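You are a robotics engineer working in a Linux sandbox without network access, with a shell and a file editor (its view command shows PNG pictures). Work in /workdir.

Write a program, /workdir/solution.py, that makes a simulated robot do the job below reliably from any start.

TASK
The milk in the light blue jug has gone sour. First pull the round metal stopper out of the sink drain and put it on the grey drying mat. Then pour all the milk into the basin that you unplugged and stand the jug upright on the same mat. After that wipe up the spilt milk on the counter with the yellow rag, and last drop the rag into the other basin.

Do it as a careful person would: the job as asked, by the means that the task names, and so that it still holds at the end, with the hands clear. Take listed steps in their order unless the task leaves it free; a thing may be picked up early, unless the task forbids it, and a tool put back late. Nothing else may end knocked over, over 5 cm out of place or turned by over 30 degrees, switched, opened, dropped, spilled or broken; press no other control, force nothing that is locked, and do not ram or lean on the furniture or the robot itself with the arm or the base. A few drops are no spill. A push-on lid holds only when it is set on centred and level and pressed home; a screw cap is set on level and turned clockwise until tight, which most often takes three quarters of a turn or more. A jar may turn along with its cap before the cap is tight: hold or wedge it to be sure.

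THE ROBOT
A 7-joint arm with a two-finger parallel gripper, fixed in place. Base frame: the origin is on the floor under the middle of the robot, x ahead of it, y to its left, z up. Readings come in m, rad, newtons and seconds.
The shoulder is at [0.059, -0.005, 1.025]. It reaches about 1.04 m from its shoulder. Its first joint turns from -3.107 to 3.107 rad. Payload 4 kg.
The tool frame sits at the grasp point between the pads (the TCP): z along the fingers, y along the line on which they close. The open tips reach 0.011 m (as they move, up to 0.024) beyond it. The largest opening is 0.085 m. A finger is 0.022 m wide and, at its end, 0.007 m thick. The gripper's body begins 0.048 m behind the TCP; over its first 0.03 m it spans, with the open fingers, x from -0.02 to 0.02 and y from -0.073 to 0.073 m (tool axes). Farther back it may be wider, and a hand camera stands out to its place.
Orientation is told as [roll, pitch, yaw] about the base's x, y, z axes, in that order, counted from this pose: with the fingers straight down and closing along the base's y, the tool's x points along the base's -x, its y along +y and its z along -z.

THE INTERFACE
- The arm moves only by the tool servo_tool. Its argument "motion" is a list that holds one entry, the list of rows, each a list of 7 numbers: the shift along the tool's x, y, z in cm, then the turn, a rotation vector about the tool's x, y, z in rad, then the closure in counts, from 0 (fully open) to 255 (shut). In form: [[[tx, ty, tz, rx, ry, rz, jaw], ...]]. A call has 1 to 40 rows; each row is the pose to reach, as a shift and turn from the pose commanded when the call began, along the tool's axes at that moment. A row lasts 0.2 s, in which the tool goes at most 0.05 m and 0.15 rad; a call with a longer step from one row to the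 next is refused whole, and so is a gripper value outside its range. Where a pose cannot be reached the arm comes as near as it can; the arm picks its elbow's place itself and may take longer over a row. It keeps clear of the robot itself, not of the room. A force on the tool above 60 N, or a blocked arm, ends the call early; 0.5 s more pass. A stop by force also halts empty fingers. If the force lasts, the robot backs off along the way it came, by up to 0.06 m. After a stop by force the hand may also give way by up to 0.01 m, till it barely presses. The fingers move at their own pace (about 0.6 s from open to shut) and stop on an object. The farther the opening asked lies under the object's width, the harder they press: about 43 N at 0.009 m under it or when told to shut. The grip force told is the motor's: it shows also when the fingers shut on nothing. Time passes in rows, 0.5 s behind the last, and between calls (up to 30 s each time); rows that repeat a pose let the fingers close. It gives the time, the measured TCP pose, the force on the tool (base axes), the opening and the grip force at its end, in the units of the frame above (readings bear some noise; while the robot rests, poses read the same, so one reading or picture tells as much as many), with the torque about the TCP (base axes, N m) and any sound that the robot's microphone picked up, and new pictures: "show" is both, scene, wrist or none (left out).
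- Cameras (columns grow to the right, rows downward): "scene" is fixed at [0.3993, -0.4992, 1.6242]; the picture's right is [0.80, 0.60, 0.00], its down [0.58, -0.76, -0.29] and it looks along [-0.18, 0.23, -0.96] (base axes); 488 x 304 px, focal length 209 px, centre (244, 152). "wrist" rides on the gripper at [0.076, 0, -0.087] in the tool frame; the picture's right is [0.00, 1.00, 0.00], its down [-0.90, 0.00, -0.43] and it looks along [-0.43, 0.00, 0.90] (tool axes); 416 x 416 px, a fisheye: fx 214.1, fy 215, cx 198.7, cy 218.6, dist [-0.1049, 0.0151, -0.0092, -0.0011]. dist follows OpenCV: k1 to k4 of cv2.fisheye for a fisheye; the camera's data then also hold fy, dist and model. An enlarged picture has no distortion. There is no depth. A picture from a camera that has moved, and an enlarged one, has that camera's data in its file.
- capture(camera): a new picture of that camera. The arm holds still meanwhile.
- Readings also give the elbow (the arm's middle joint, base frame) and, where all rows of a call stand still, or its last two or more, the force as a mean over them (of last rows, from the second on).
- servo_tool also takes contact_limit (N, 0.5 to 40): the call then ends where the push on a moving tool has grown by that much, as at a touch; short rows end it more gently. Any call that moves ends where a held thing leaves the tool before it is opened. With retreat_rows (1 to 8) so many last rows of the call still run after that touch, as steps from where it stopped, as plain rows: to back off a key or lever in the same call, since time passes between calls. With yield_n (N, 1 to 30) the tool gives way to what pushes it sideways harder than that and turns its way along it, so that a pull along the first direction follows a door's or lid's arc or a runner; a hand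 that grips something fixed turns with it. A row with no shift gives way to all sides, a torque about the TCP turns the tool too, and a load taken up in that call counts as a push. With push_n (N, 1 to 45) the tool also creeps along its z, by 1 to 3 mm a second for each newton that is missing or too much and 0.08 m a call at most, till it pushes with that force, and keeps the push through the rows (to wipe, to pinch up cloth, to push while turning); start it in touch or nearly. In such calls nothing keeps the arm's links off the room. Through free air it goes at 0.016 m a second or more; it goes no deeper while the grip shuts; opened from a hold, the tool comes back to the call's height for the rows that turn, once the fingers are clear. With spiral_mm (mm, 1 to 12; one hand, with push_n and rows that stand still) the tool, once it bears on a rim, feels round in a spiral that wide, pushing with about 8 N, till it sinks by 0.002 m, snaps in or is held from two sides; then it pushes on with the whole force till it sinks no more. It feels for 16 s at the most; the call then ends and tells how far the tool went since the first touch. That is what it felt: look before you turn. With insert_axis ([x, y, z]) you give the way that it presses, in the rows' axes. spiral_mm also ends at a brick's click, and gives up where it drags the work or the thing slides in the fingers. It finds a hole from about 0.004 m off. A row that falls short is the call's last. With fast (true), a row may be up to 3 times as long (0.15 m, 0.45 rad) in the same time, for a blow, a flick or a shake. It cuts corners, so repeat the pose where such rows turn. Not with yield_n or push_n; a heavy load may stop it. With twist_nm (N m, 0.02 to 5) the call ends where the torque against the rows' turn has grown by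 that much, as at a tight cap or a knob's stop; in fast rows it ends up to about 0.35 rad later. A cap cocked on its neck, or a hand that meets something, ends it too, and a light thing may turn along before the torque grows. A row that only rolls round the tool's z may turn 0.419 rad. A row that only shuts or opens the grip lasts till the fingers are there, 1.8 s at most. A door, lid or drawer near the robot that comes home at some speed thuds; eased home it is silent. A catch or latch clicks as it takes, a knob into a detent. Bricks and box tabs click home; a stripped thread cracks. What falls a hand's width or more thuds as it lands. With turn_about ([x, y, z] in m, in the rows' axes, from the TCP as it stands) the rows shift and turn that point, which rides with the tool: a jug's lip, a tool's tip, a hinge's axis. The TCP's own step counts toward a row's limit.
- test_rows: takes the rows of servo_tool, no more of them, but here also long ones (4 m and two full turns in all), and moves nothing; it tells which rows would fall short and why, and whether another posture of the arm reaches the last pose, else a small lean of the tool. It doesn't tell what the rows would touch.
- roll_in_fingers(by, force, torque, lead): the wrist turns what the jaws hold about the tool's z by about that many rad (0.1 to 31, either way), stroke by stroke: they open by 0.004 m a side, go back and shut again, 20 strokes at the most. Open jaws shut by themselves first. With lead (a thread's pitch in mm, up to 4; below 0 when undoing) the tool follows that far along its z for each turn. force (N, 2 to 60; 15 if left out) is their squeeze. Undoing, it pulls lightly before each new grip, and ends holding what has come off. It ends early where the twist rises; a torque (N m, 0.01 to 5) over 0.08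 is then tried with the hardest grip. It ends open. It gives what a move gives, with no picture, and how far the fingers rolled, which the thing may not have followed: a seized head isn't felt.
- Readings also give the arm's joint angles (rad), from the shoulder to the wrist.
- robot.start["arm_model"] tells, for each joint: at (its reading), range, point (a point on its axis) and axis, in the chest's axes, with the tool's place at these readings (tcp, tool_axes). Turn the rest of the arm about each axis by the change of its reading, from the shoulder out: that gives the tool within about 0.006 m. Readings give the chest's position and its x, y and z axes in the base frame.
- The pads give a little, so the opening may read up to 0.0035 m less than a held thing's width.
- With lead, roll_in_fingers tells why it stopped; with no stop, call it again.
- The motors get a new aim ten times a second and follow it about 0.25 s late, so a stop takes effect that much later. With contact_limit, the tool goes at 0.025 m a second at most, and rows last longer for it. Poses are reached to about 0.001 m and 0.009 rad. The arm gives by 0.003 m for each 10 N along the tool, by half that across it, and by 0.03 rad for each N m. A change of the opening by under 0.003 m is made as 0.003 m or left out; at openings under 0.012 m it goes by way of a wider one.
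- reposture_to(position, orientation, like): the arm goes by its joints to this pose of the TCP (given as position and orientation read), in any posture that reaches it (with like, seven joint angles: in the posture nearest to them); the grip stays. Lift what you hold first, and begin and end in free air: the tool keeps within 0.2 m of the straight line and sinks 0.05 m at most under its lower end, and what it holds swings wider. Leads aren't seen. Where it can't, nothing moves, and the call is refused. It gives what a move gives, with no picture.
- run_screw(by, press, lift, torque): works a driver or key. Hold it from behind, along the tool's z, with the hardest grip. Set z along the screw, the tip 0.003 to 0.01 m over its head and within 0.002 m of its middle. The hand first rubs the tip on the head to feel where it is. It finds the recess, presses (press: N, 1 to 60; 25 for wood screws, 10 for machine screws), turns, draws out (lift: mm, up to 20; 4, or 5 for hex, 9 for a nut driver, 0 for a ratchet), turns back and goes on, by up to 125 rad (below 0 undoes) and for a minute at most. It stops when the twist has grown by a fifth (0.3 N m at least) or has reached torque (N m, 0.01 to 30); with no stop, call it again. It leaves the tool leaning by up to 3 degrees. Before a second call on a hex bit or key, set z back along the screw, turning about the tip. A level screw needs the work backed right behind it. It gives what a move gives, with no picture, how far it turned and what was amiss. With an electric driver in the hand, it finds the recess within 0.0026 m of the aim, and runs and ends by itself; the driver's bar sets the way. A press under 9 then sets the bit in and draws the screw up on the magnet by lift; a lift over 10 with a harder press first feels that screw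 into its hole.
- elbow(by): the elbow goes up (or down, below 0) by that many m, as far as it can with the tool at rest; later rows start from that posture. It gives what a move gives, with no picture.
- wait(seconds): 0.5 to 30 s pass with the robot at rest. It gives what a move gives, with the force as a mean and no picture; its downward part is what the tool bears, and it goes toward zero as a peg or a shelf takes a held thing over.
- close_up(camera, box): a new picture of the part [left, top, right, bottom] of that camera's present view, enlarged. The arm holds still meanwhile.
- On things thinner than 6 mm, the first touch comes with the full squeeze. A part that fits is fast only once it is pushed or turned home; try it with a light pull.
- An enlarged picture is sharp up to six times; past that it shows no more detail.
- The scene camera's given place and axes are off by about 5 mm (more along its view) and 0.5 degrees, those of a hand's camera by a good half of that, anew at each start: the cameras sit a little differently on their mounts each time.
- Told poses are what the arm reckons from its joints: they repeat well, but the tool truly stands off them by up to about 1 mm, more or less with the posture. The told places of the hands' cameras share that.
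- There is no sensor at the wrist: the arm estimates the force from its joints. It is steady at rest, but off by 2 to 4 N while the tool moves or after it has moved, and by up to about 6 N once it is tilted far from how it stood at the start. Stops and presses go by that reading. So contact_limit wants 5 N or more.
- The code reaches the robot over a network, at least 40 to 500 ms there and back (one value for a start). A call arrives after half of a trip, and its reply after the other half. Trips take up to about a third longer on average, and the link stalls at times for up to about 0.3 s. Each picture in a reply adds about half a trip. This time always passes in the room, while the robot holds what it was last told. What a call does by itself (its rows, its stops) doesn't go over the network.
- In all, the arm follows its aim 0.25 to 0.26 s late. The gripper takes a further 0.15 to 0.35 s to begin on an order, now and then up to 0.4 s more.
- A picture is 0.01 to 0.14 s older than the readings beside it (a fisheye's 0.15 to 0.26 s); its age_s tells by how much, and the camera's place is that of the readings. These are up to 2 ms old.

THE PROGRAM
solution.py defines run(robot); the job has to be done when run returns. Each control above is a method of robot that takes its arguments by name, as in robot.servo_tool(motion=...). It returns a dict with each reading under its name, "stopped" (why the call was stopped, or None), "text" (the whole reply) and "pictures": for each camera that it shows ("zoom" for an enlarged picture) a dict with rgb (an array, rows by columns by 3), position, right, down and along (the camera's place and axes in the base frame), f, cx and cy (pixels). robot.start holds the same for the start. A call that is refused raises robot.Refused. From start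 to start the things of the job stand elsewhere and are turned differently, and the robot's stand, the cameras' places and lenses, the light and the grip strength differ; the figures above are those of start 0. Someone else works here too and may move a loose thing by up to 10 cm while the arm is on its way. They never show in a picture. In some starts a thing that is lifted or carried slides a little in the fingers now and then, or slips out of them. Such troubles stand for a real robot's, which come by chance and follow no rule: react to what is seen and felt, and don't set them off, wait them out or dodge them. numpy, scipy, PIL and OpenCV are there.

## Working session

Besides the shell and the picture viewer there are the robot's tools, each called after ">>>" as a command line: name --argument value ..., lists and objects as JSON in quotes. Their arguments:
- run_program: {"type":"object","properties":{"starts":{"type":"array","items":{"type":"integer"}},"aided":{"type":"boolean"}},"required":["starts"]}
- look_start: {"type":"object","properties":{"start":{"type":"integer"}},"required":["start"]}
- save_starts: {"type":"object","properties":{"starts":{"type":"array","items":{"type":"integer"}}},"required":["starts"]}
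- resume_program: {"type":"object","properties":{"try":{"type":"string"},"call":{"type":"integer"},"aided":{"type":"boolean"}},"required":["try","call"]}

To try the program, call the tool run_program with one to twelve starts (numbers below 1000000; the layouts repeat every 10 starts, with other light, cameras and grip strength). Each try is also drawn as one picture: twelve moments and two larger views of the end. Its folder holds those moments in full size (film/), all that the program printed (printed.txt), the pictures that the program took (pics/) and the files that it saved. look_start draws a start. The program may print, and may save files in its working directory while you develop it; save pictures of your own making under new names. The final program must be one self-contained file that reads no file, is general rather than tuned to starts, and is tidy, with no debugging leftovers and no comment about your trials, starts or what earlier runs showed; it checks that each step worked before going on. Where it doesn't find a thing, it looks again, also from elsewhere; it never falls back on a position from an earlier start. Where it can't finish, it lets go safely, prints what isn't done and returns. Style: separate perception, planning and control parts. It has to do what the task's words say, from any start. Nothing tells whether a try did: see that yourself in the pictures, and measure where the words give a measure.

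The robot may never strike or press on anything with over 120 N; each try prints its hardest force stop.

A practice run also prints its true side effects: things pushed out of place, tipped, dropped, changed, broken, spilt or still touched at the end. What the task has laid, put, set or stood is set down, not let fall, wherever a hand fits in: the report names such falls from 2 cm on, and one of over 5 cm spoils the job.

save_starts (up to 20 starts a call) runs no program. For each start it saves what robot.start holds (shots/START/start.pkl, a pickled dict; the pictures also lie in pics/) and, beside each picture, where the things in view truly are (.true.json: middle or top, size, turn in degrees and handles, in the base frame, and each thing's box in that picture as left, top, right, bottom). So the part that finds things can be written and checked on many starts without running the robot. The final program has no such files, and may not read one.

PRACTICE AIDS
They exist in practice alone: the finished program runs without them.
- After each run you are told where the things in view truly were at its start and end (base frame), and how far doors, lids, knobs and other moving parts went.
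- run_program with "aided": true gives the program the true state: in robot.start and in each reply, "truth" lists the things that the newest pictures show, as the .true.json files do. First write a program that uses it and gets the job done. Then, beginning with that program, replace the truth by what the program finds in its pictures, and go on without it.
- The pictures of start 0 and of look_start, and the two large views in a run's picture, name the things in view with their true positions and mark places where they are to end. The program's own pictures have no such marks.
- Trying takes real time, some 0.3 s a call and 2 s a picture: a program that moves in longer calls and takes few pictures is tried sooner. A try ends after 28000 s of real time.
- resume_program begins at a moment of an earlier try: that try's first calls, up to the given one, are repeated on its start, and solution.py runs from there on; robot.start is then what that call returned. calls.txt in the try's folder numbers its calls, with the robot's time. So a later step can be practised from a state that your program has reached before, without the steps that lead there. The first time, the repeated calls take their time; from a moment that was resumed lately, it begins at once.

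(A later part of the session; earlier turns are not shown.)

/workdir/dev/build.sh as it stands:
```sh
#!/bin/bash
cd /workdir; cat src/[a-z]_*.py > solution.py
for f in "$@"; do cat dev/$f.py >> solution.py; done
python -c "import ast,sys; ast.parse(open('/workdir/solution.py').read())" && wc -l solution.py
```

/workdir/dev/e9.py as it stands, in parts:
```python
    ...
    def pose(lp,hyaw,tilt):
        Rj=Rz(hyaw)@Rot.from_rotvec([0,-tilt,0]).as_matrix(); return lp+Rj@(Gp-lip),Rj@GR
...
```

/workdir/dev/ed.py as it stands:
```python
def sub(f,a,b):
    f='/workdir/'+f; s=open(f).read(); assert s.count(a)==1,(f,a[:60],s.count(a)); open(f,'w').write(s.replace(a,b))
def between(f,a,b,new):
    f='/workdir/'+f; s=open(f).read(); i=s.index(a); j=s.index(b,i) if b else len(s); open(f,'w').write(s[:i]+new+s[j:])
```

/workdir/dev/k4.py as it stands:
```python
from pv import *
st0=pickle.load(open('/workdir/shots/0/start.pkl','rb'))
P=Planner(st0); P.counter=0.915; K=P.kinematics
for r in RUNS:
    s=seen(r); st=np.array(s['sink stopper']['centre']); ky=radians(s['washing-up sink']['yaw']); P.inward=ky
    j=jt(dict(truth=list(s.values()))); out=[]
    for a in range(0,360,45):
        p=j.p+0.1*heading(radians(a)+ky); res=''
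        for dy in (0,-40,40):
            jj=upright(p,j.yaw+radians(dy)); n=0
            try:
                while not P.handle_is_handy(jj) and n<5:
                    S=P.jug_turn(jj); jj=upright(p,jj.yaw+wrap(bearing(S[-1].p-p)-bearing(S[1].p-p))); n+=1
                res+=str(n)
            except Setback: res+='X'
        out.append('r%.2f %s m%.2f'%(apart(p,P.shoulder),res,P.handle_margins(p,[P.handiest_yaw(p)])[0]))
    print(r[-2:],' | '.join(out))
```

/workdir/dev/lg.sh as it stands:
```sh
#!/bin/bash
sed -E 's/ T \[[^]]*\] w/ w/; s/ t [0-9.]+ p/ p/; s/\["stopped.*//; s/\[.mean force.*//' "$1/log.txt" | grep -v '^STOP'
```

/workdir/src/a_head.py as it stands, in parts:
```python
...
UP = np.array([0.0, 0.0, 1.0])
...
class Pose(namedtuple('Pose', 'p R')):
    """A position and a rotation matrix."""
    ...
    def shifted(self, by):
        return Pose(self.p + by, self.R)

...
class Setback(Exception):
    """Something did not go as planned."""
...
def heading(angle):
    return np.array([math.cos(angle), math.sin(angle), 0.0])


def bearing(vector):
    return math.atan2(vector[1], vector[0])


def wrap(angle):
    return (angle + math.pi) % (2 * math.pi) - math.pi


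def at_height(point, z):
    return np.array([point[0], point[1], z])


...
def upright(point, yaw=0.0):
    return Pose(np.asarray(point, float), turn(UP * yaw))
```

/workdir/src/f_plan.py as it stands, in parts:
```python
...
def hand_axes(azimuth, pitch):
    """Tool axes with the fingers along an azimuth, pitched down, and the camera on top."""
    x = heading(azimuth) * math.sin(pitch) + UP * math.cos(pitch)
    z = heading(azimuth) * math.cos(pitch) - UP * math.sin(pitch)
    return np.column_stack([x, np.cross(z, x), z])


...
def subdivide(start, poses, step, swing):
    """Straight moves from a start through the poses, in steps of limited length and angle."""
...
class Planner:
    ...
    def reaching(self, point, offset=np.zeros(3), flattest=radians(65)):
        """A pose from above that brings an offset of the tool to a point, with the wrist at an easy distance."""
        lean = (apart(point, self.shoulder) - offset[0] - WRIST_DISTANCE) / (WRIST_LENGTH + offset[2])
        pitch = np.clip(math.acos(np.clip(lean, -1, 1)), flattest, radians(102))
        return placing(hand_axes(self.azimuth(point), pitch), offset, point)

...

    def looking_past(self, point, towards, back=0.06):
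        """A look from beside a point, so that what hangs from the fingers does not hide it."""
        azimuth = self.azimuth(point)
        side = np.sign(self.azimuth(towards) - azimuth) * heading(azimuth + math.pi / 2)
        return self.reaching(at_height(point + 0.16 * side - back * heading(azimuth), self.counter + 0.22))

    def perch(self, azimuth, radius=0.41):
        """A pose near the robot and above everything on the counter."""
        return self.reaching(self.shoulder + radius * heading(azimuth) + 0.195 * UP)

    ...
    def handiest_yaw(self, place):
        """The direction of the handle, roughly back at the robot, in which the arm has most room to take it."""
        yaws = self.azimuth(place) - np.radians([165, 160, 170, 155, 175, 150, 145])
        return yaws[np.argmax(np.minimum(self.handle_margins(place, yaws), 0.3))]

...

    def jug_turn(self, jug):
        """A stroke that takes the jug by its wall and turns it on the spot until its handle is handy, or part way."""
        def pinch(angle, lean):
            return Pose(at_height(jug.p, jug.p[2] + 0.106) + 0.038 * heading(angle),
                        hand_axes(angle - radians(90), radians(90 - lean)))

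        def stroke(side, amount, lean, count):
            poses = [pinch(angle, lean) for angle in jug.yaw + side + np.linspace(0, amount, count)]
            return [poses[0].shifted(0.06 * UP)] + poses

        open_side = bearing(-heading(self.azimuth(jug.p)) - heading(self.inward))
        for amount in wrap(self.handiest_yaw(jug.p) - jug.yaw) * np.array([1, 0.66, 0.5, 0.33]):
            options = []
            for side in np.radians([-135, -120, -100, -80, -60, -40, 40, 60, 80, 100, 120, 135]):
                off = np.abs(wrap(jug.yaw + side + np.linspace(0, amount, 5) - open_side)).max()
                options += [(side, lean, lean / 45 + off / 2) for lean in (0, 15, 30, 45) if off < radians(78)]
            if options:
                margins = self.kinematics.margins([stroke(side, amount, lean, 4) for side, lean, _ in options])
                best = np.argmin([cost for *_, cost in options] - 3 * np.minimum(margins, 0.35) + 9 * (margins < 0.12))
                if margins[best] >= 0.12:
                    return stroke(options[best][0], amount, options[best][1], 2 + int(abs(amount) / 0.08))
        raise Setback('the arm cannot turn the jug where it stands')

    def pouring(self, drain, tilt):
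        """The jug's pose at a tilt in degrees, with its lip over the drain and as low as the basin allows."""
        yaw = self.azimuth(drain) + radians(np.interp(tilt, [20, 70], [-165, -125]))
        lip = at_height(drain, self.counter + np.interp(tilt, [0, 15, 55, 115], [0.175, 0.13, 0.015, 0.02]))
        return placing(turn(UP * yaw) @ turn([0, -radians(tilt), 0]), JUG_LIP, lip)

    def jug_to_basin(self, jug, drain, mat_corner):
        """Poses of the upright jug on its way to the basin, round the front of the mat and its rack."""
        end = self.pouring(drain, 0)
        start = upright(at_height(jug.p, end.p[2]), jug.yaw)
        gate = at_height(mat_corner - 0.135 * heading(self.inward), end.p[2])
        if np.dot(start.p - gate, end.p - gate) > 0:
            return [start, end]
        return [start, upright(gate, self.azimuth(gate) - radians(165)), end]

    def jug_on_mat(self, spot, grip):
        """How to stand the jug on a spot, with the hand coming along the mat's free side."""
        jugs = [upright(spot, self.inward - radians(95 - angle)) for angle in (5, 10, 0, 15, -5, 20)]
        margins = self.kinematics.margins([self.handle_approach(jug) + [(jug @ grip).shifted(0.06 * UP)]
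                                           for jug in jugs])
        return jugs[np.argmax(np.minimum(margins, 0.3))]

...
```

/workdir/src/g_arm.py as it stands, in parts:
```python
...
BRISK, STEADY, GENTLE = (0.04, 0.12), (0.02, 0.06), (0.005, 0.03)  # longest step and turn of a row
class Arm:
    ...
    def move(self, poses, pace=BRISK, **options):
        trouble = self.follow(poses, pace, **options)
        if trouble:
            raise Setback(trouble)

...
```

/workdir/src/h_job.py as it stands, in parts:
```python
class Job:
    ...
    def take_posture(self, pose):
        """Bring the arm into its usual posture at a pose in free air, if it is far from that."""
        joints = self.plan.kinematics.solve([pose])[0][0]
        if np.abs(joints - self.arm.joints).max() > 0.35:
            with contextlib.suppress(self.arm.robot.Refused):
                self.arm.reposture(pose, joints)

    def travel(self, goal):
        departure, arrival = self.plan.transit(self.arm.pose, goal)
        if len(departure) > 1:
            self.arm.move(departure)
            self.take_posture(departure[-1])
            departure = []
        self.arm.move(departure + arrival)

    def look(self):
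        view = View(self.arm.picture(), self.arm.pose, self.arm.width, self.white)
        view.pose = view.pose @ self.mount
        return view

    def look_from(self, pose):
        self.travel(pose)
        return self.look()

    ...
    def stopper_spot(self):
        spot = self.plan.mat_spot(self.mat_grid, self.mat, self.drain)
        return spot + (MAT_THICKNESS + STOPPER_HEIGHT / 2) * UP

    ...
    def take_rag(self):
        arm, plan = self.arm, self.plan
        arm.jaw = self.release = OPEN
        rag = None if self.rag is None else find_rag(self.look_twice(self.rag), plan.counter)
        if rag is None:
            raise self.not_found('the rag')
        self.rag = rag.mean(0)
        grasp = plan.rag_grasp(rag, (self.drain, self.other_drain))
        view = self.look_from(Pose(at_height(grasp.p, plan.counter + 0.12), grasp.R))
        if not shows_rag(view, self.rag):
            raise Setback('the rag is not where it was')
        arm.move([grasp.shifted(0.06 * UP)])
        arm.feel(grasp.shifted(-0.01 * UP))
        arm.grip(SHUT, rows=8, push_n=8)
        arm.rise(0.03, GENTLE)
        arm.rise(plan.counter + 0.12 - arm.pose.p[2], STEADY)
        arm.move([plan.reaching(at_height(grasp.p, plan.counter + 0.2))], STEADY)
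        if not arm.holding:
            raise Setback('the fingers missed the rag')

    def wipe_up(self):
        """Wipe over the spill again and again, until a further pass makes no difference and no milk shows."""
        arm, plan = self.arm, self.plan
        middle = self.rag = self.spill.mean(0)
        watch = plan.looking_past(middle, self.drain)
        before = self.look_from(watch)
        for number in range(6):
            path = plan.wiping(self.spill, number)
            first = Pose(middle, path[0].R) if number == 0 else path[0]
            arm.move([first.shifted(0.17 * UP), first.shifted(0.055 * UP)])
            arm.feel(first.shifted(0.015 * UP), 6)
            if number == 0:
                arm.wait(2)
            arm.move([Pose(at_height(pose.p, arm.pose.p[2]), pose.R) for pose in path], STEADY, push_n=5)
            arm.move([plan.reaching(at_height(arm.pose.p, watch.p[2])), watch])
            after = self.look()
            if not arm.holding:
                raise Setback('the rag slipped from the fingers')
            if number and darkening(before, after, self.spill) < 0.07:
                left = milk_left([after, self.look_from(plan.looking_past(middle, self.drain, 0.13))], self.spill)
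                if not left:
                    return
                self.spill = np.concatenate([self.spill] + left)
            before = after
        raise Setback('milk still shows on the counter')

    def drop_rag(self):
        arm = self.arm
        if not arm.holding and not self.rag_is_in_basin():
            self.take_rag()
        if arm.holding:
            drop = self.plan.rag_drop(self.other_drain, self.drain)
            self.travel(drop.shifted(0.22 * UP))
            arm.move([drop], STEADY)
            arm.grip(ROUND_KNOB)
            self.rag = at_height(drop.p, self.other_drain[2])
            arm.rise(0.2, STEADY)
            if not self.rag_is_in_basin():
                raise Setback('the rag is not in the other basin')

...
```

>>> run_program --starts '[30,31,35,36,37,38,39]' --aided true

```text
start 30: the program ran to its end; ended at 403 s after 208 calls; force stops 0; side effects: none; picture: runs/018_start30/film.png
truly, at the start (base frame, m): sink stopper middle [0.38, -0.493, 0.742], turned -45.0 degrees; drying mat middle [0.763, -0.092, 0.917], turned -46.0 degrees; milk jug middle [0.502, 0.153, 0.975], turned 9.0 degrees; washing-up sink middle [0.38, -0.493, 0.811], turned -45.0 degrees; yellow rag middle [0.176, -0.566, 0.915], its own corners [[0.098, -0.528, 0.884], [0.207, -0.639, 0.881], [0.253, -0.602, 0.896], [0.145, -0.49, 0.894]], 47% lying open; disposer sink middle [0.101, -0.772, 0.824], turned -45.0 degrees
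truly, at the end (base frame, m): sink stopper middle [0.53, -0.087, 0.935], turned -13.0 degrees; drying mat middle [0.763, -0.092, 0.917], turned -46.0 degrees; milk jug middle [0.624, -0.196, 0.979], turned -143.0 degrees; washing-up sink middle [0.38, -0.493, 0.811], turned -45.0 degrees; yellow rag middle [0.092, -0.66, 0.761], its own corners [[0.071, -0.707, 0.748], [0.156, -0.655, 0.749], [0.082, -0.603, 0.748], [0.053, -0.645, 0.748]], 39% lying open; disposer sink middle [0.101, -0.772, 0.824], turned -45.0 degrees; loofah scrubber middle [0.259, -0.646, 0.938]
truly, parts that move: faucet lever turns from 0 (shut) to 28 (open) degrees: -0 at the start, -0 to -0 on the way, -0 at the end; faucet spout turns from -45 (shut) to 45 (open) degrees: 33 at the start, 33 to 33 on the way, 33 at the end; range front right burner dial turns from 0 (shut) to 240 (open) degrees: 0 at the start, 0 to 0 on the way, 0 at the end; range back right burner dial turns from 0 (shut) to 240 (open) degrees: 0 at the start, 0 to 0 on the way, 0 at the end; faucet mixer turns from -40 (shut) to 40 (open) degrees: 30 at the start, 30 to 30 on the way, 30 at the end; disposer plate turns from 0 (shut) to 360 (open) degrees: 0 at the start, 0 to 0 on the way, 0 at the end; narrow drawer slides from 0 (shut) to 420 (open) mm: 0 at the start, 0 to 0 on the way, 0 at the end; hand soap pump slides from 0 (shut) to 13 (open) mm: -0 at the start, -0 to -0 on the way, -0 at the end
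All steps are done.

start 31: the program ran to its end; ended at 419 s after 194 calls; force stops 0; side effects: none; picture: runs/018_start31/film.png
truly, at the start (base frame, m): sink stopper middle [0.617, 0.12, 0.742], turned 0.0 degrees; drying mat middle [0.646, 0.615, 0.917], turned -1.0 degrees; milk jug middle [0.239, 0.554, 0.975], turned 0.0 degrees; washing-up sink middle [0.617, 0.12, 0.811], turned 0.0 degrees; yellow rag middle [0.524, -0.076, 0.915], its own corners [[0.443, -0.104, 0.884], [0.598, -0.106, 0.881], [0.604, -0.047, 0.896], [0.448, -0.044, 0.894]], 47% lying open; disposer sink middle [0.617, -0.275, 0.824], turned 0.0 degrees
truly, at the end (base frame, m): sink stopper middle [0.479, 0.456, 0.935], turned 7.0 degrees; drying mat middle [0.646, 0.615, 0.917], turned -1.0 degrees; milk jug middle [0.622, 0.437, 0.979], turned -89.0 degrees; washing-up sink middle [0.617, 0.12, 0.811], turned 0.0 degrees; yellow rag middle [0.536, -0.194, 0.759], its own corners [[0.576, -0.258, 0.748], [0.568, -0.129, 0.749], [0.497, -0.164, 0.748], [0.499, -0.206, 0.748]], 49% lying open; disposer sink middle [0.617, -0.275, 0.824], turned 0.0 degrees; loofah scrubber middle [0.64, -0.074, 0.938]; faucet lever middle [0.833, -0.075, 1.063], turned to -0.0 degrees (shut 0.0, open 28.0); faucet spout middle [0.824, -0.085, 1.008], turned to 33.0 degrees (shut -45.0, open 45.0)
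truly, parts that move: faucet lever turns from 0 (shut) to 28 (open) degrees: -0 at the start, -0 to -0 on the way, -0 at the end; faucet spout turns from -45 (shut) to 45 (open) degrees: 33 at the start, 33 to 33 on the way, 33 at the end; faucet mixer turns from -40 (shut) to 40 (open) degrees: 30 at the start, 30 to 30 on the way, 30 at the end; disposer plate turns from 0 (shut) to 360 (open) degrees: 0 at the start, 0 to 0 on the way, 0 at the end; narrow drawer slides from 0 (shut) to 420 (open) mm: 0 at the start, 0 to 0 on the way, 0 at the end; hand soap pump slides from 0 (shut) to 13 (open) mm: -0 at the start, -0 to -0 on the way, -0 at the end
All steps are done.

start 35: the program ran to its end; ended at 398 s after 194 calls; force stops 0; side effects: none; picture: runs/018_start35/film.png
truly, at the start (base frame, m): sink stopper middle [0.617, 0.22, 0.742], turned 0.0 degrees; drying mat middle [0.699, 0.715, 0.917], turned -1.0 degrees; milk jug middle [0.224, 0.686, 0.975], turned -141.0 degrees; washing-up sink middle [0.617, 0.22, 0.811], turned 0.0 degrees; yellow rag middle [0.524, 0.024, 0.915], its own corners [[0.443, -0.004, 0.884], [0.598, -0.006, 0.881], [0.604, 0.053, 0.896], [0.448, 0.056, 0.894]], 47% lying open; disposer sink middle [0.617, -0.175, 0.824], turned 0.0 degrees; loofah scrubber middle [0.64, 0.026, 0.938]; faucet lever middle [0.833, 0.025, 1.063], turned to -0.0 degrees (shut 0.0, open 28.0)
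truly, at the end (base frame, m): sink stopper middle [0.536, 0.552, 0.935], turned -1.0 degrees; drying mat middle [0.699, 0.715, 0.917], turned -1.0 degrees; milk jug middle [0.683, 0.544, 0.979], turned -89.0 degrees; washing-up sink middle [0.617, 0.22, 0.811], turned 0.0 degrees; yellow rag middle [0.527, -0.095, 0.756], its own corners [[0.51, -0.051, 0.749], [0.485, -0.13, 0.749], [0.586, -0.147, 0.748], [0.587, -0.069, 0.748]], 46% lying open; disposer sink middle [0.617, -0.175, 0.824], turned 0.0 degrees; loofah scrubber middle [0.64, 0.026, 0.938]; faucet lever middle [0.833, 0.025, 1.063], turned to -0.0 degrees (shut 0.0, open 28.0); faucet spout middle [0.824, 0.015, 1.008], turned to 33.0 degrees (shut -45.0, open 45.0)
truly, parts that move: faucet lever turns from 0 (shut) to 28 (open) degrees: -0 at the start, -0 to -0 on the way, -0 at the end; faucet spout turns from -45 (shut) to 45 (open) degrees: 33 at the start, 33 to 33 on the way, 33 at the end; faucet mixer turns from -40 (shut) to 40 (open) degrees: 30 at the start, 30 to 30 on the way, 30 at the end; hand soap pump slides from 0 (shut) to 13 (open) mm: -0 at the start, -0 to -0 on the way, -0 at the end; first sink cabinet door turns from 0 (shut) to 90 (open) degrees: 0 at the start, 0 to 0 on the way, 0 at the end; narrow drawer slides from 0 (shut) to 420 (open) mm: 0 at the start, 0 to 0 on the way, 0 at the end; disposer plate turns from 0 (shut) to 360 (open) degrees: 0 at the start, 0 to 0 on the way, 0 at the end
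All steps are done.

start 36: the program ran to its end; ended at 446 s after 209 calls; force stops 0; side effects: none; picture: runs/018_start36/film.png
truly, at the start (base frame, m): sink stopper middle [0.38, -0.422, 0.742], turned -45.0 degrees; drying mat middle [0.762, -0.104, 0.917], turned -46.0 degrees; milk jug middle [0.405, 0.192, 0.975], turned 47.0 degrees; washing-up sink middle [0.38, -0.422, 0.811], turned -45.0 degrees; yellow rag middle [0.176, -0.495, 0.915], its own corners [[0.098, -0.457, 0.884], [0.207, -0.569, 0.881], [0.253, -0.531, 0.896], [0.145, -0.419, 0.894]], 47% lying open; disposer sink middle [0.101, -0.701, 0.824], turned -45.0 degrees
truly, at the end (base frame, m): sink stopper middle [0.53, -0.095, 0.935], turned -17.0 degrees; drying mat middle [0.762, -0.104, 0.917], turned -46.0 degrees; milk jug middle [0.619, -0.203, 0.979], turned -142.0 degrees; washing-up sink middle [0.38, -0.422, 0.811], turned -45.0 degrees; yellow rag middle [0.1, -0.58, 0.759], its own corners [[0.075, -0.628, 0.748], [0.167, -0.579, 0.748], [0.089, -0.525, 0.75], [0.056, -0.58, 0.75]], 44% lying open; disposer sink middle [0.101, -0.701, 0.824], turned -45.0 degrees; loofah scrubber middle [0.259, -0.576, 0.938]; faucet lever middle [0.395, -0.712, 1.063], turned to -0.0 degrees (shut 0.0, open 28.0)
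truly, parts that move: faucet lever turns from 0 (shut) to 28 (open) degrees: -0 at the start, -0 to -0 on the way, -0 at the end; faucet spout turns from -45 (shut) to 45 (open) degrees: 33 at the start, 33 to 33 on the way, 33 at the end; faucet mixer turns from -40 (shut) to 40 (open) degrees: 30 at the start, 30 to 30 on the way, 30 at the end; range front right burner dial turns from 0 (shut) to 240 (open) degrees: 0 at the start, 0 to 0 on the way, 0 at the end; disposer plate turns from 0 (shut) to 360 (open) degrees: 0 at the start, 0 to 0 on the way, 0 at the end; narrow drawer slides from 0 (shut) to 420 (open) mm: 0 at the start, 0 to 0 on the way, 0 at the end
All steps are done.

start 37: the program ran to its end; ended at 345 s after 185 calls; force stops 0; side effects: none; picture: runs/018_start37/film.png
truly, at the start (base frame, m): sink stopper middle [0.617, -0.08, 0.742], turned 0.0 degrees; drying mat middle [0.605, 0.498, 0.917], turned -1.0 degrees; milk jug middle [0.225, 0.475, 0.975], turned -71.0 degrees; washing-up sink middle [0.617, -0.08, 0.811], turned 0.0 degrees; yellow rag middle [0.524, -0.276, 0.915], its own corners [[0.443, -0.304, 0.884], [0.598, -0.306, 0.881], [0.604, -0.247, 0.896], [0.448, -0.244, 0.894]], 47% lying open; disposer sink middle [0.617, -0.475, 0.824], turned 0.0 degrees
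truly, at the end (base frame, m): sink stopper middle [0.439, 0.341, 0.935], turned 25.0 degrees; drying mat middle [0.605, 0.498, 0.917], turned -1.0 degrees; milk jug middle [0.579, 0.33, 0.979], turned -93.0 degrees; washing-up sink middle [0.617, -0.08, 0.811], turned 0.0 degrees; yellow rag middle [0.524, -0.398, 0.761], its own corners [[0.544, -0.441, 0.748], [0.567, -0.349, 0.749], [0.501, -0.356, 0.748], [0.488, -0.409, 0.748]], 43% lying open; disposer sink middle [0.617, -0.475, 0.824], turned 0.0 degrees; loofah scrubber middle [0.64, -0.274, 0.938]
truly, parts that move: faucet lever turns from 0 (shut) to 28 (open) degrees: -0 at the start, -0 to -0 on the way, -0 at the end; faucet spout turns from -45 (shut) to 45 (open) degrees: 33 at the start, 33 to 33 on the way, 33 at the end; faucet mixer turns from -40 (shut) to 40 (open) degrees: 30 at the start, 30 to 30 on the way, 30 at the end; first sink cabinet door turns from 0 (shut) to 90 (open) degrees: 0 at the start, 0 to 0 on the way, 0 at the end; disposer plate turns from 0 (shut) to 360 (open) degrees: 0 at the start, 0 to 0 on the way, 0 at the end; narrow drawer slides from 0 (shut) to 420 (open) mm: 0 at the start, 0 to 0 on the way, 0 at the end; hand soap pump slides from 0 (shut) to 13 (open) mm: -0 at the start, -0 to -0 on the way, -0 at the end
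All steps are done.

start 38: the program ran to its end; ended at 404 s after 207 calls; force stops 0; side effects: none; picture: runs/018_start38/film.png
truly, at the start (base frame, m): sink stopper middle [0.617, 0.12, 0.742], turned 0.0 degrees; drying mat middle [0.605, 0.663, 0.917], turned -1.0 degrees; milk jug middle [0.276, 0.624, 0.975], turned 112.0 degrees; washing-up sink middle [0.617, 0.12, 0.811], turned 0.0 degrees; yellow rag middle [0.524, -0.076, 0.915], its own corners [[0.443, -0.104, 0.884], [0.598, -0.106, 0.881], [0.604, -0.047, 0.896], [0.448, -0.044, 0.894]], 47% lying open; disposer sink middle [0.617, -0.275, 0.824], turned 0.0 degrees
truly, at the end (base frame, m): sink stopper middle [0.445, 0.5, 0.935], turned 6.0 degrees; drying mat middle [0.605, 0.663, 0.917], turned -1.0 degrees; milk jug middle [0.584, 0.492, 0.979], turned -91.0 degrees; washing-up sink middle [0.617, 0.12, 0.811], turned 0.0 degrees; yellow rag middle [0.531, -0.194, 0.76], its own corners [[0.553, -0.236, 0.748], [0.565, -0.131, 0.748], [0.49, -0.167, 0.748], [0.487, -0.208, 0.75]], 42% lying open; disposer sink middle [0.617, -0.275, 0.824], turned 0.0 degrees; loofah scrubber middle [0.64, -0.074, 0.938]; faucet lever middle [0.833, -0.075, 1.063], turned to -0.0 degrees (shut 0.0, open 28.0); faucet spout middle [0.824, -0.085, 1.008], turned to 33.0 degrees (shut -45.0, open 45.0)
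truly, parts that move: faucet lever turns from 0 (shut) to 28 (open) degrees: -0 at the start, -0 to -0 on the way, -0 at the end; faucet spout turns from -45 (shut) to 45 (open) degrees: 33 at the start, 33 to 33 on the way, 33 at the end; faucet mixer turns from -40 (shut) to 40 (open) degrees: 30 at the start, 30 to 30 on the way, 30 at the end; disposer plate turns from 0 (shut) to 360 (open) degrees: 0 at the start, 0 to 0 on the way, 0 at the end; narrow drawer slides from 0 (shut) to 420 (open) mm: 0 at the start, 0 to 0 on the way, 0 at the end
All steps are done.

start 39: the program ran to its end; ended at 423 s after 214 calls; force stops 0; side effects: none; picture: runs/018_start39/film.png
truly, at the start (base frame, m): sink stopper middle [0.567, -0.13, 0.742], turned 0.0 degrees; drying mat middle [0.555, 0.436, 0.917], turned -1.0 degrees; milk jug middle [0.215, 0.422, 0.975], turned 90.0 degrees; washing-up sink middle [0.567, -0.13, 0.811], turned 0.0 degrees; yellow rag middle [0.474, -0.326, 0.915], its own corners [[0.393, -0.354, 0.884], [0.548, -0.356, 0.881], [0.554, -0.297, 0.896], [0.398, -0.294, 0.894]], 47% lying open; disposer sink middle [0.567, -0.525, 0.824], turned 0.0 degrees
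truly, at the end (base frame, m): sink stopper middle [0.457, 0.272, 0.935], turned 32.0 degrees; drying mat middle [0.555, 0.436, 0.917], turned -1.0 degrees; milk jug middle [0.601, 0.262, 0.979], turned -98.0 degrees; washing-up sink middle [0.567, -0.13, 0.811], turned 0.0 degrees; yellow rag middle [0.473, -0.449, 0.757], its own corners [[0.536, -0.505, 0.747], [0.512, -0.39, 0.749], [0.439, -0.412, 0.748], [0.439, -0.472, 0.749]], 49% lying open; disposer sink middle [0.567, -0.525, 0.824], turned 0.0 degrees; loofah scrubber middle [0.59, -0.324, 0.938]; faucet lever middle [0.783, -0.325, 1.063], turned to -0.0 degrees (shut 0.0, open 28.0)
truly, parts that move: faucet lever turns from 0 (shut) to 28 (open) degrees: -0 at the start, -0 to -0 on the way, -0 at the end; faucet spout turns from -45 (shut) to 45 (open) degrees: 33 at the start, 33 to 33 on the way, 33 at the end; faucet mixer turns from -40 (shut) to 40 (open) degrees: 30 at the start, 30 to 30 on the way, 30 at the end; range front right burner dial turns from 0 (shut) to 240 (open) degrees: 0 at the start, 0 to 0 on the way, 0 at the end; disposer plate turns from 0 (shut) to 360 (open) degrees: 0 at the start, 0 to 0 on the way, 0 at the end; narrow drawer slides from 0 (shut) to 420 (open) mm: 0 at the start, 0 to 0 on the way, 0 at the end
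All steps are done.
```

```bash
cd /workdir; for s in 30 31 35 36 37 38 39; do echo == $s; L=runs/018_start$s/log.txt; awk '/# take_stopper/{f=1} /# locate_jug/{exit} f' $L | grep -E "contact|grip" | sed -E 's/ q \[[^]]*\]//; s/stopped in row/stop/; s/: the force.*//; s/.contact_limit.: //' | cut -c1-100 | tr '\n' ' ' | sed -E 's/ +/ /g'; echo; grep -E "darkening|milk_left|REPOS|turn_jug|full" $L | sed -E 's/ t [0-9.]+//' | tr '\n' ' ' | sed -E 's/ +/ /g' | cut -c1-400; echo; done
```

```text
== 30
 mv {8} [0.3758, -0.4931, 0.7601] F [-0.7, 0.8, 0.9] w 0.0483 stop 10 grip 255 [0.3768, -0.493, 0.7648] F [1.2, 0.0, 0.4] w 0.0213 g 28.5 mv {6} [0.5288, -0.0865, 0.9606] F [-0.5, 0.0, -0.7] w 0.0213 stop 8 grip 110 [0.5282, -0.0867, 0.9603] F [0.1, 0.4, 0.0] w 0.0489 g 0.0 
 REPOSTURE [-2.25 -0.57 -1.15 1.44 -0.55 1.9 -2.17] -> [-0.14 0.19 0.07 1.09 -0.02 1.77 0.02] REPOSTURE [ 0.44 0.29 -0.92 1.07 0.26 1.78 -0.22] -> [ 0.7 0.23 -0.5 1.07 0.12 1.78 -0.1 ] full True # turn_jug full True # turn_jug full True full False REPOSTURE [ 0.02 0.25 -0.69 1.07 0.18 1.78 -0.14] -> [ 0.32 0.2 -0.23 1.09 0.05 1.76 -0.04] darkening 0.237 darkening 0.015 milk_left [] 

== 31
 mv {8} [0.6195, 0.1192, 0.7604] F [-2.3, -0.4, 0.2] w 0.0483 stop 10 grip 255 [0.618, 0.1195, 0.7648] F [-2.1, 0.9, -1.1] w 0.0211 g 42.9 mv {6} [0.4775, 0.4553, 0.9609] F [-2.0, -0.6, -0.6] w 0.0211 stop 7 grip 110 [0.4775, 0.4553, 0.9614] F [-2.2, -0.7, 0.1] w 0.0483 g 0.2 
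 REPOSTURE [ 0.35 0.26 -0.29 1.08 0.08 1.81 2.53] -> [ 0.41 0.2 -0.2 1.09 0.05 1.76 -0.03] full True # turn_jug full True full False REPOSTURE [ 0.85 0.38 -1.23 1.06 0.41 1.84 -0.34] -> [ 1.09 0.25 -0.71 1.07 0.19 1.78 -0.15] darkening 0.343 darkening 0.030 milk_left [] 

== 35
 mv {8} [0.6183, 0.2158, 0.7605] F [-1.9, -0.6, 4.9] w 0.0483 stop 10 grip 255 [0.6183, 0.2157, 0.7658] F [-1.7, -2.1, 1.9] w 0.0212 g 37.6 mv {6} [0.5368, 0.5502, 0.9634] F [-1.3, -2.0, 3.8] w 0.0212 stop 6 grip 110 [0.5367, 0.5502, 0.9634] F [-1.1, -2.0, 3.3] w 0.0483 g 0.1 
 REPOSTURE [-0.01 0.28 -0.6 1.12 0.16 1.78 2.6 ] -> [ 0.26 0.2 -0.19 1.09 0.04 1.76 -0.03] full True # turn_jug full True full False REPOSTURE [-0.34 0.21 -0.35 1.08 0.08 1.77 -0.07] -> [-0.07 0.19 0.04 1.09 -0.01 1.76 0.02] darkening 0.244 darkening 0.019 milk_left [] 

== 36
 mv {8} [0.3789, -0.4201, 0.7603] F [1.2, -0.7, 0.5] w 0.0484 stop 9 grip 255 [0.3787, -0.4206, 0.765] F [2.3, -2.4, -0.3] w 0.0212 g 29.8 mv {6} [0.5287, -0.0942, 0.9581] F [1.0, -1.3, -0.6] w 0.0212 stop 8 grip 110 [0.5288, -0.0944, 0.9582] F [1.4, -2.0, -1.0] w 0.0488 g 0.0 
 REPOSTURE [ 0.08 0.03 0.52 1.27 -0.02 1.84 -2.71] -> [-0.23 0.18 0.23 1.1 -0.05 1.76 0.04] REPOSTURE [ 0.47 0.28 -0.87 1.07 0.25 1.78 -0.2 ] -> [ 0.7 0.22 -0.48 1.08 0.12 1.76 -0.09] full True # turn_jug full True # turn_jug full True full False REPOSTURE [-1.32 0.19 0.35 1.1 -0.07 1.77 0.07] -> [-1.07 0.21 0.7 1.11 -0.15 1.78 0.14] REPOSTURE [ 0.12 0.26 -0.77 1.08 0.2 1.78 -0.18] -> [ 0.4 0.21 -

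== 37
 mv {8} [0.6187, -0.0812, 0.7604] F [-0.2, 0.6, 0.3] w 0.0484 stop 10 grip 255 [0.6185, -0.081, 0.7653] F [-1.1, -0.6, -0.7] w 0.0213 g 35.1 mv {6} [0.4412, 0.3385, 0.9648] F [-0.6, -1.0, -0.4] w 0.0208 stop 6 mv {8} [0.4409, 0.3392, 0.964] F [-0.4, -0.3, -1.7] w 0.0213 stop 3 grip 110 [0.4402, 0.3386, 0.9651] F [0.8, 0.1, -0.2] w 0.0489 g 0.1 
 REPOSTURE [0.9 0.06 0. 1.42 0. 1.66 2.24] -> [ 0.62 0.21 -0.39 1.08 0.09 1.77 -0.08] full True full False REPOSTURE [ 0.6 0.44 -1.38 1.07 0.51 1.87 -0.42] -> [ 0.92 0.23 -0.6 1.08 0.14 1.77 -0.12] REPOSTURE [-1.16 0.25 -0.71 1.08 0.18 1.78 -0.15] -> [-0.45 0.19 0.29 1.1 -0.06 1.77 0.05] darkening 0.368 darkening 0.040 milk_left [] 

== 38
 mv {8} [0.6125, 0.1196, 0.7598] F [-0.5, -0.1, 3.7] w 0.0483 stop 10 grip 255 [0.6135, 0.1203, 0.7641] F [0.6, -0.6, -0.4] w 0.0211 g 34.7 mv {6} [0.4416, 0.4989, 0.9614] F [1.3, -0.5, 2.2] w 0.0211 stop 7 grip 110 [0.4416, 0.4989, 0.9614] F [1.1, 0.0, 1.5] w 0.049 g 0.0 
 REPOSTURE [ 1.05 0.07 -0. 1.4 0. 1.67 2.09] -> [ 0.75 0.22 -0.43 1.08 0.1 1.77 -0.08] full True # turn_jug full True # turn_jug full True full False REPOSTURE [ 0.89 0.33 -1.09 1.08 0.34 1.8 -0.28] -> [ 1.08 0.25 -0.71 1.07 0.18 1.78 -0.15] darkening 0.347 darkening 0.027 milk_left [] 

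== 39
 mv {8} [0.5629, -0.1325, 0.7604] F [-0.3, 0.8, 1.2] w 0.0484 stop 9 grip 255 [0.5641, -0.1322, 0.7654] F [0.7, -0.4, 1.0] w 0.0211 g 22.5 mv {6} [0.4537, 0.2698, 0.9619] F [0.5, -0.2, 0.9] w 0.0211 stop 6 grip 110 [0.4543, 0.2705, 0.9617] F [0.3, -0.2, 1.0] w 0.0489 g 0.1 
 REPOSTURE [ 1.85 -0.41 1.26 1.32 0.42 1.92 2.68] -> [-0.04 0.18 0.03 1.1 -0. 1.76 0.01] full True # turn_jug full True # turn_jug full True full False REPOSTURE [ 0.73 0.37 -1.21 1.07 0.39 1.82 -0.33] -> [ 1. 0.24 -0.65 1.08 0.16 1.77 -0.14] REPOSTURE [-1.57 0.46 -1.44 1.07 0.54 1.87 -0.44] -> [-0.54 0.19 0.35 1.1 -0.07 1.77 0.06] darkening 0.440 darkening 0.077 darkening -0.002 milk_left [] 
```

View /workdir/runs/018_start39/film.png

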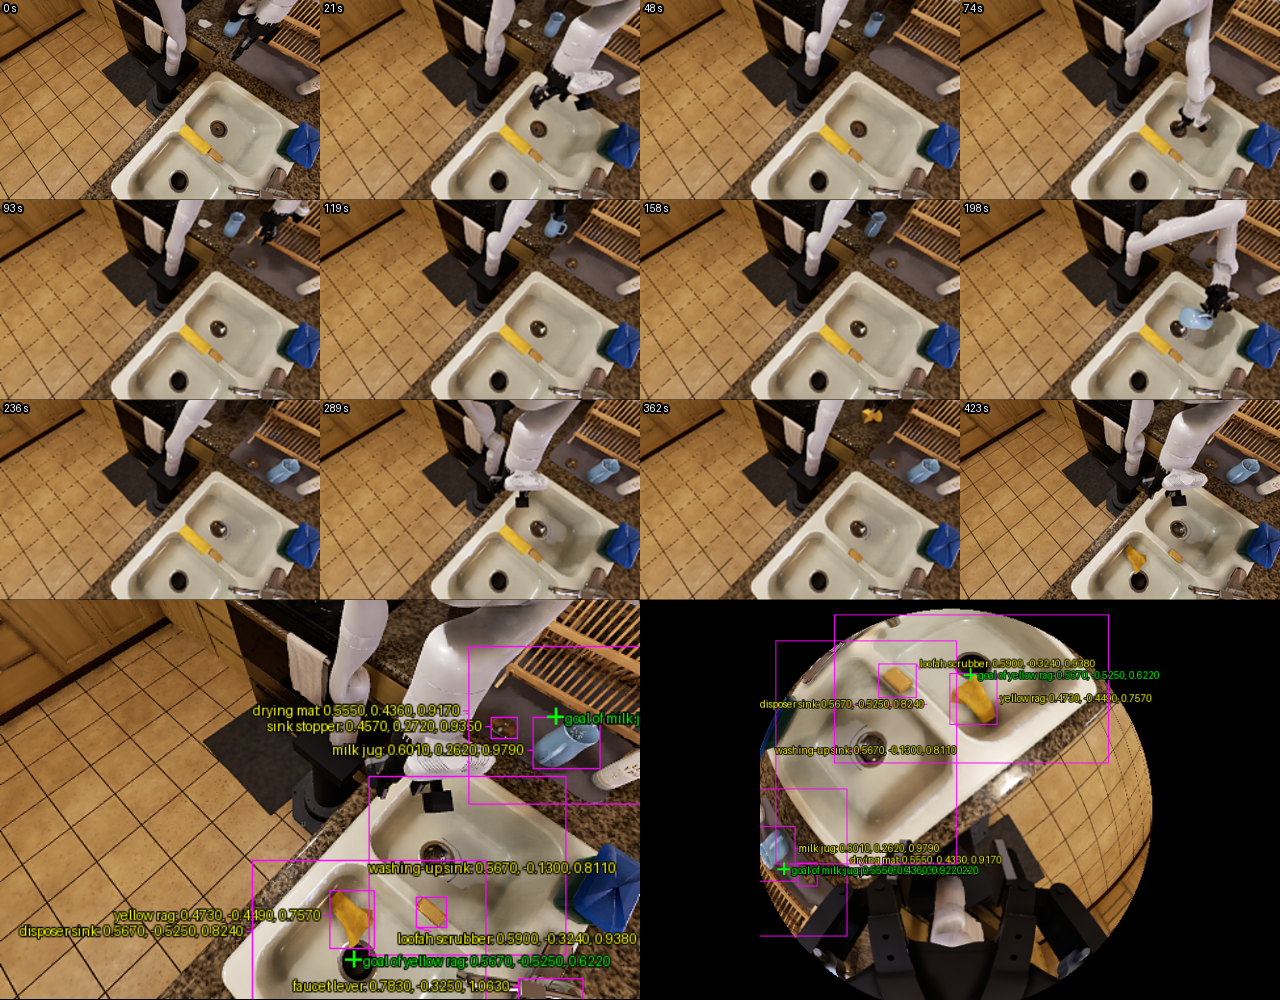

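```bash
cd /workdir/dev && python - <<'EOF'
from ed import *
between('src/f_plan.py','    def jug_turn','    def pouring','''    def jug_turn(self, jug):
        """A stroke that takes the jug by its wall and turns it on the spot until its handle is handy, or part way."""
        def stroke(side, facing, lean, amount, count):
            poses = [Pose(at_height(jug.p, jug.p[2] + 0.106) + 0.038 * heading(angle),
                          hand_axes(angle + facing, math.pi / 2 - lean))
                     for angle in jug.yaw + side + np.linspace(0, amount, count)]
            return [poses[0].shifted(0.06 * UP)] + poses

        open_side = bearing(-heading(self.azimuth(jug.p)) - heading(self.inward))
        sides = np.radians([-135, -120, -100, -80, -60, -40, 40, 60, 80, 100, 120, 135])
        pinches = list(itertools.product(sides, np.radians([-90, 90]), np.radians([0, 15, 30, 45])))
        for amount in wrap(self.handiest_yaw(jug.p) - jug.yaw) * np.array([1, 0.66, 0.5, 0.33, 0.2]):
            margins = self.kinematics.margins([stroke(*pinch, amount, 4) for pinch in pinches])
            options = []
            for (side, facing, lean), margin in zip(pinches, margins):
                off = np.abs(wrap(jug.yaw + side + np.linspace(0, amount, 5) - open_side)).max()
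                if off < radians(78) and margin >= 0.12:
                    options.append((1.3 * lean + off / 2 + 0.3 * facing - 3 * min(margin, 0.35), side, facing, lean))
            if options:
                return stroke(*min(options)[1:], amount, 2 + int(abs(amount) / 0.08))
        raise Setback('the arm cannot turn the jug where it stands')

''')
between('src/f_plan.py','    def jug_to_basin','    def jug_on_mat','''    def detour(self, start, end, mat_corner):
        """The point, if one is needed, by which a level way leads round the front of the mat and its rack."""
        gate = at_height(mat_corner - 0.135 * heading(self.inward), end[2])
        return [gate] if np.dot((start - gate)[:2], (end - gate)[:2]) < 0 else []

    def jug_to_basin(self, jug, drain, mat_corner):
        """Poses of the upright jug on its way to the basin."""
        end = self.pouring(drain, 0)
        between = [upright(gate, self.azimuth(gate) - radians(165)) for gate in self.detour(jug.p, end.p, mat_corner)]
        return [upright(at_height(jug.p, end.p[2]), jug.yaw)] + between + [end]

    def rag_way(self, start, end, mat_corner):
        """Poses that carry the rag over sink and counter, where it can be picked up again should it fall."""
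        start, end = (at_height(point, self.counter + 0.22) for point in (start, end))
        corners = [upright(point) for point in [start] + self.detour(start, end, mat_corner) + [end]]
        return [self.reaching(pose.p) for pose in subdivide(corners[0], corners, 0.04, 1.0)]

''')
sub('src/f_plan.py','between = [upright(gate','gates = [upright(gate')
sub('src/f_plan.py','+ between + [end]','+ gates + [end]')
between('src/f_plan.py','    def looking_past','    def perch','''    def looking_past(self, point, towards):
        """A look from beside a point, so that what hangs from the fingers does not hide it."""
        azimuth = self.azimuth(point)
        side = np.sign(self.azimuth(towards) - azimuth) * heading(azimuth + math.pi / 2)
        return self.reaching(at_height(point + 0.16 * side - 0.06 * heading(azimuth), self.counter + 0.22))

''')
sub('src/h_job.py',"self.look_from(plan.looking_past(middle, self.drain, 0.13))","self.look_from(watch.shifted(-0.08 * UP))")
sub('src/h_job.py','''        before = self.look_from(watch)
''','''        self.carry_rag(watch)
        before = self.look()
''')
sub('src/h_job.py','''    def wipe_up(self):''','''    def carry_rag(self, goal):
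        way = self.plan.rag_way(self.arm.pose.p, goal.p, self.stopper_spot())
        self.arm.move(way)
        self.take_posture(way[-1])
        self.arm.move([goal])

    def wipe_up(self):''')
sub('src/h_job.py',"self.travel(drop.shifted(0.22 * UP))","self.carry_rag(drop.shifted(0.22 * UP))")
sub('src/h_job.py','''        arm.move([plan.reaching(at_height(grasp.p, plan.counter + 0.2))], STEADY)
''','')
EOF
python k4.py; cd ..; dev/build.sh trace
```

```text
20 r0.51 212 m0.33 | r0.55 212 m0.33 | r0.55 212 m0.39 | r0.50 112 m0.35 | r0.42 112 m0.30 | r0.36 322 m0.19 | r0.37 212 m0.22 | r0.43 212 m0.30
21 r0.62 111 m0.35 | r0.67 112 m0.34 | r0.68 112 m0.31 | r0.63 111 m0.39 | r0.56 111 m0.36 | r0.49 111 m0.35 | r0.48 111 m0.32 | r0.54 111 m0.35
22 r0.55 112 m0.36 | r0.59 111 m0.35 | r0.58 111 m0.32 | r0.53 111 m0.38 | r0.45 111 m0.35 | r0.40 111 m0.28 | r0.41 111 m0.29 | r0.48 112 m0.34
23 r0.66 112 m0.38 | r0.71 213 m0.37 | r0.70 112 m0.34 | r0.66 112 m0.31 | r0.58 111 m0.41 | r0.52 111 m0.32 | r0.52 111 m0.35 | r0.58 111 m0.38
t4 r0.56 110 m0.34 | r0.60 110 m0.32 | r0.60 121 m0.40 | r0.56 121 m0.36 | r0.48 121 m0.34 | r0.42 121 m0.30 | r0.42 110 m0.31 | r0.48 110 m0.32
25 r0.74 111 m0.35 | r0.80 121 m0.36 | r0.81 1X1 m0.35 | r0.77 131 m0.31 | r0.70 121 m0.38 | r0.63 121 m0.39 | r0.62 111 m0.31 | r0.67 111 m0.34
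26 r0.42 222 m0.32 | r0.47 222 m0.36 | r0.48 212 m0.34 | r0.44 212 m0.30 | r0.37 212 m0.16 | r0.30 X35 m0.02 | r0.29 X35 m0.03 | r0.35 433 m0.18
27 r0.55 111 m0.36 | r0.60 011 m0.34 | r0.61 011 m0.31 | r0.56 011 m0.38 | r0.49 011 m0.34 | r0.42 111 m0.22 | r0.42 111 m0.23 | r0.48 111 m0.35
t8 r0.69 232 m0.37 | r0.74 2X2 m0.36 | r0.75 2X2 m0.34 | r0.70 222 m0.30 | r0.63 212 m0.40 | r0.56 222 m0.30 | r0.56 222 m0.34 | r0.62 222 m0.36
29 r0.48 222 m0.36 | r0.53 212 m0.34 | r0.53 212 m0.31 | r0.49 212 m0.34 | r0.41 212 m0.15 | r0.35 432 m-0.01 | r0.35 333 m0.05 | r0.41 222 m0.23
1529 solution.py
```

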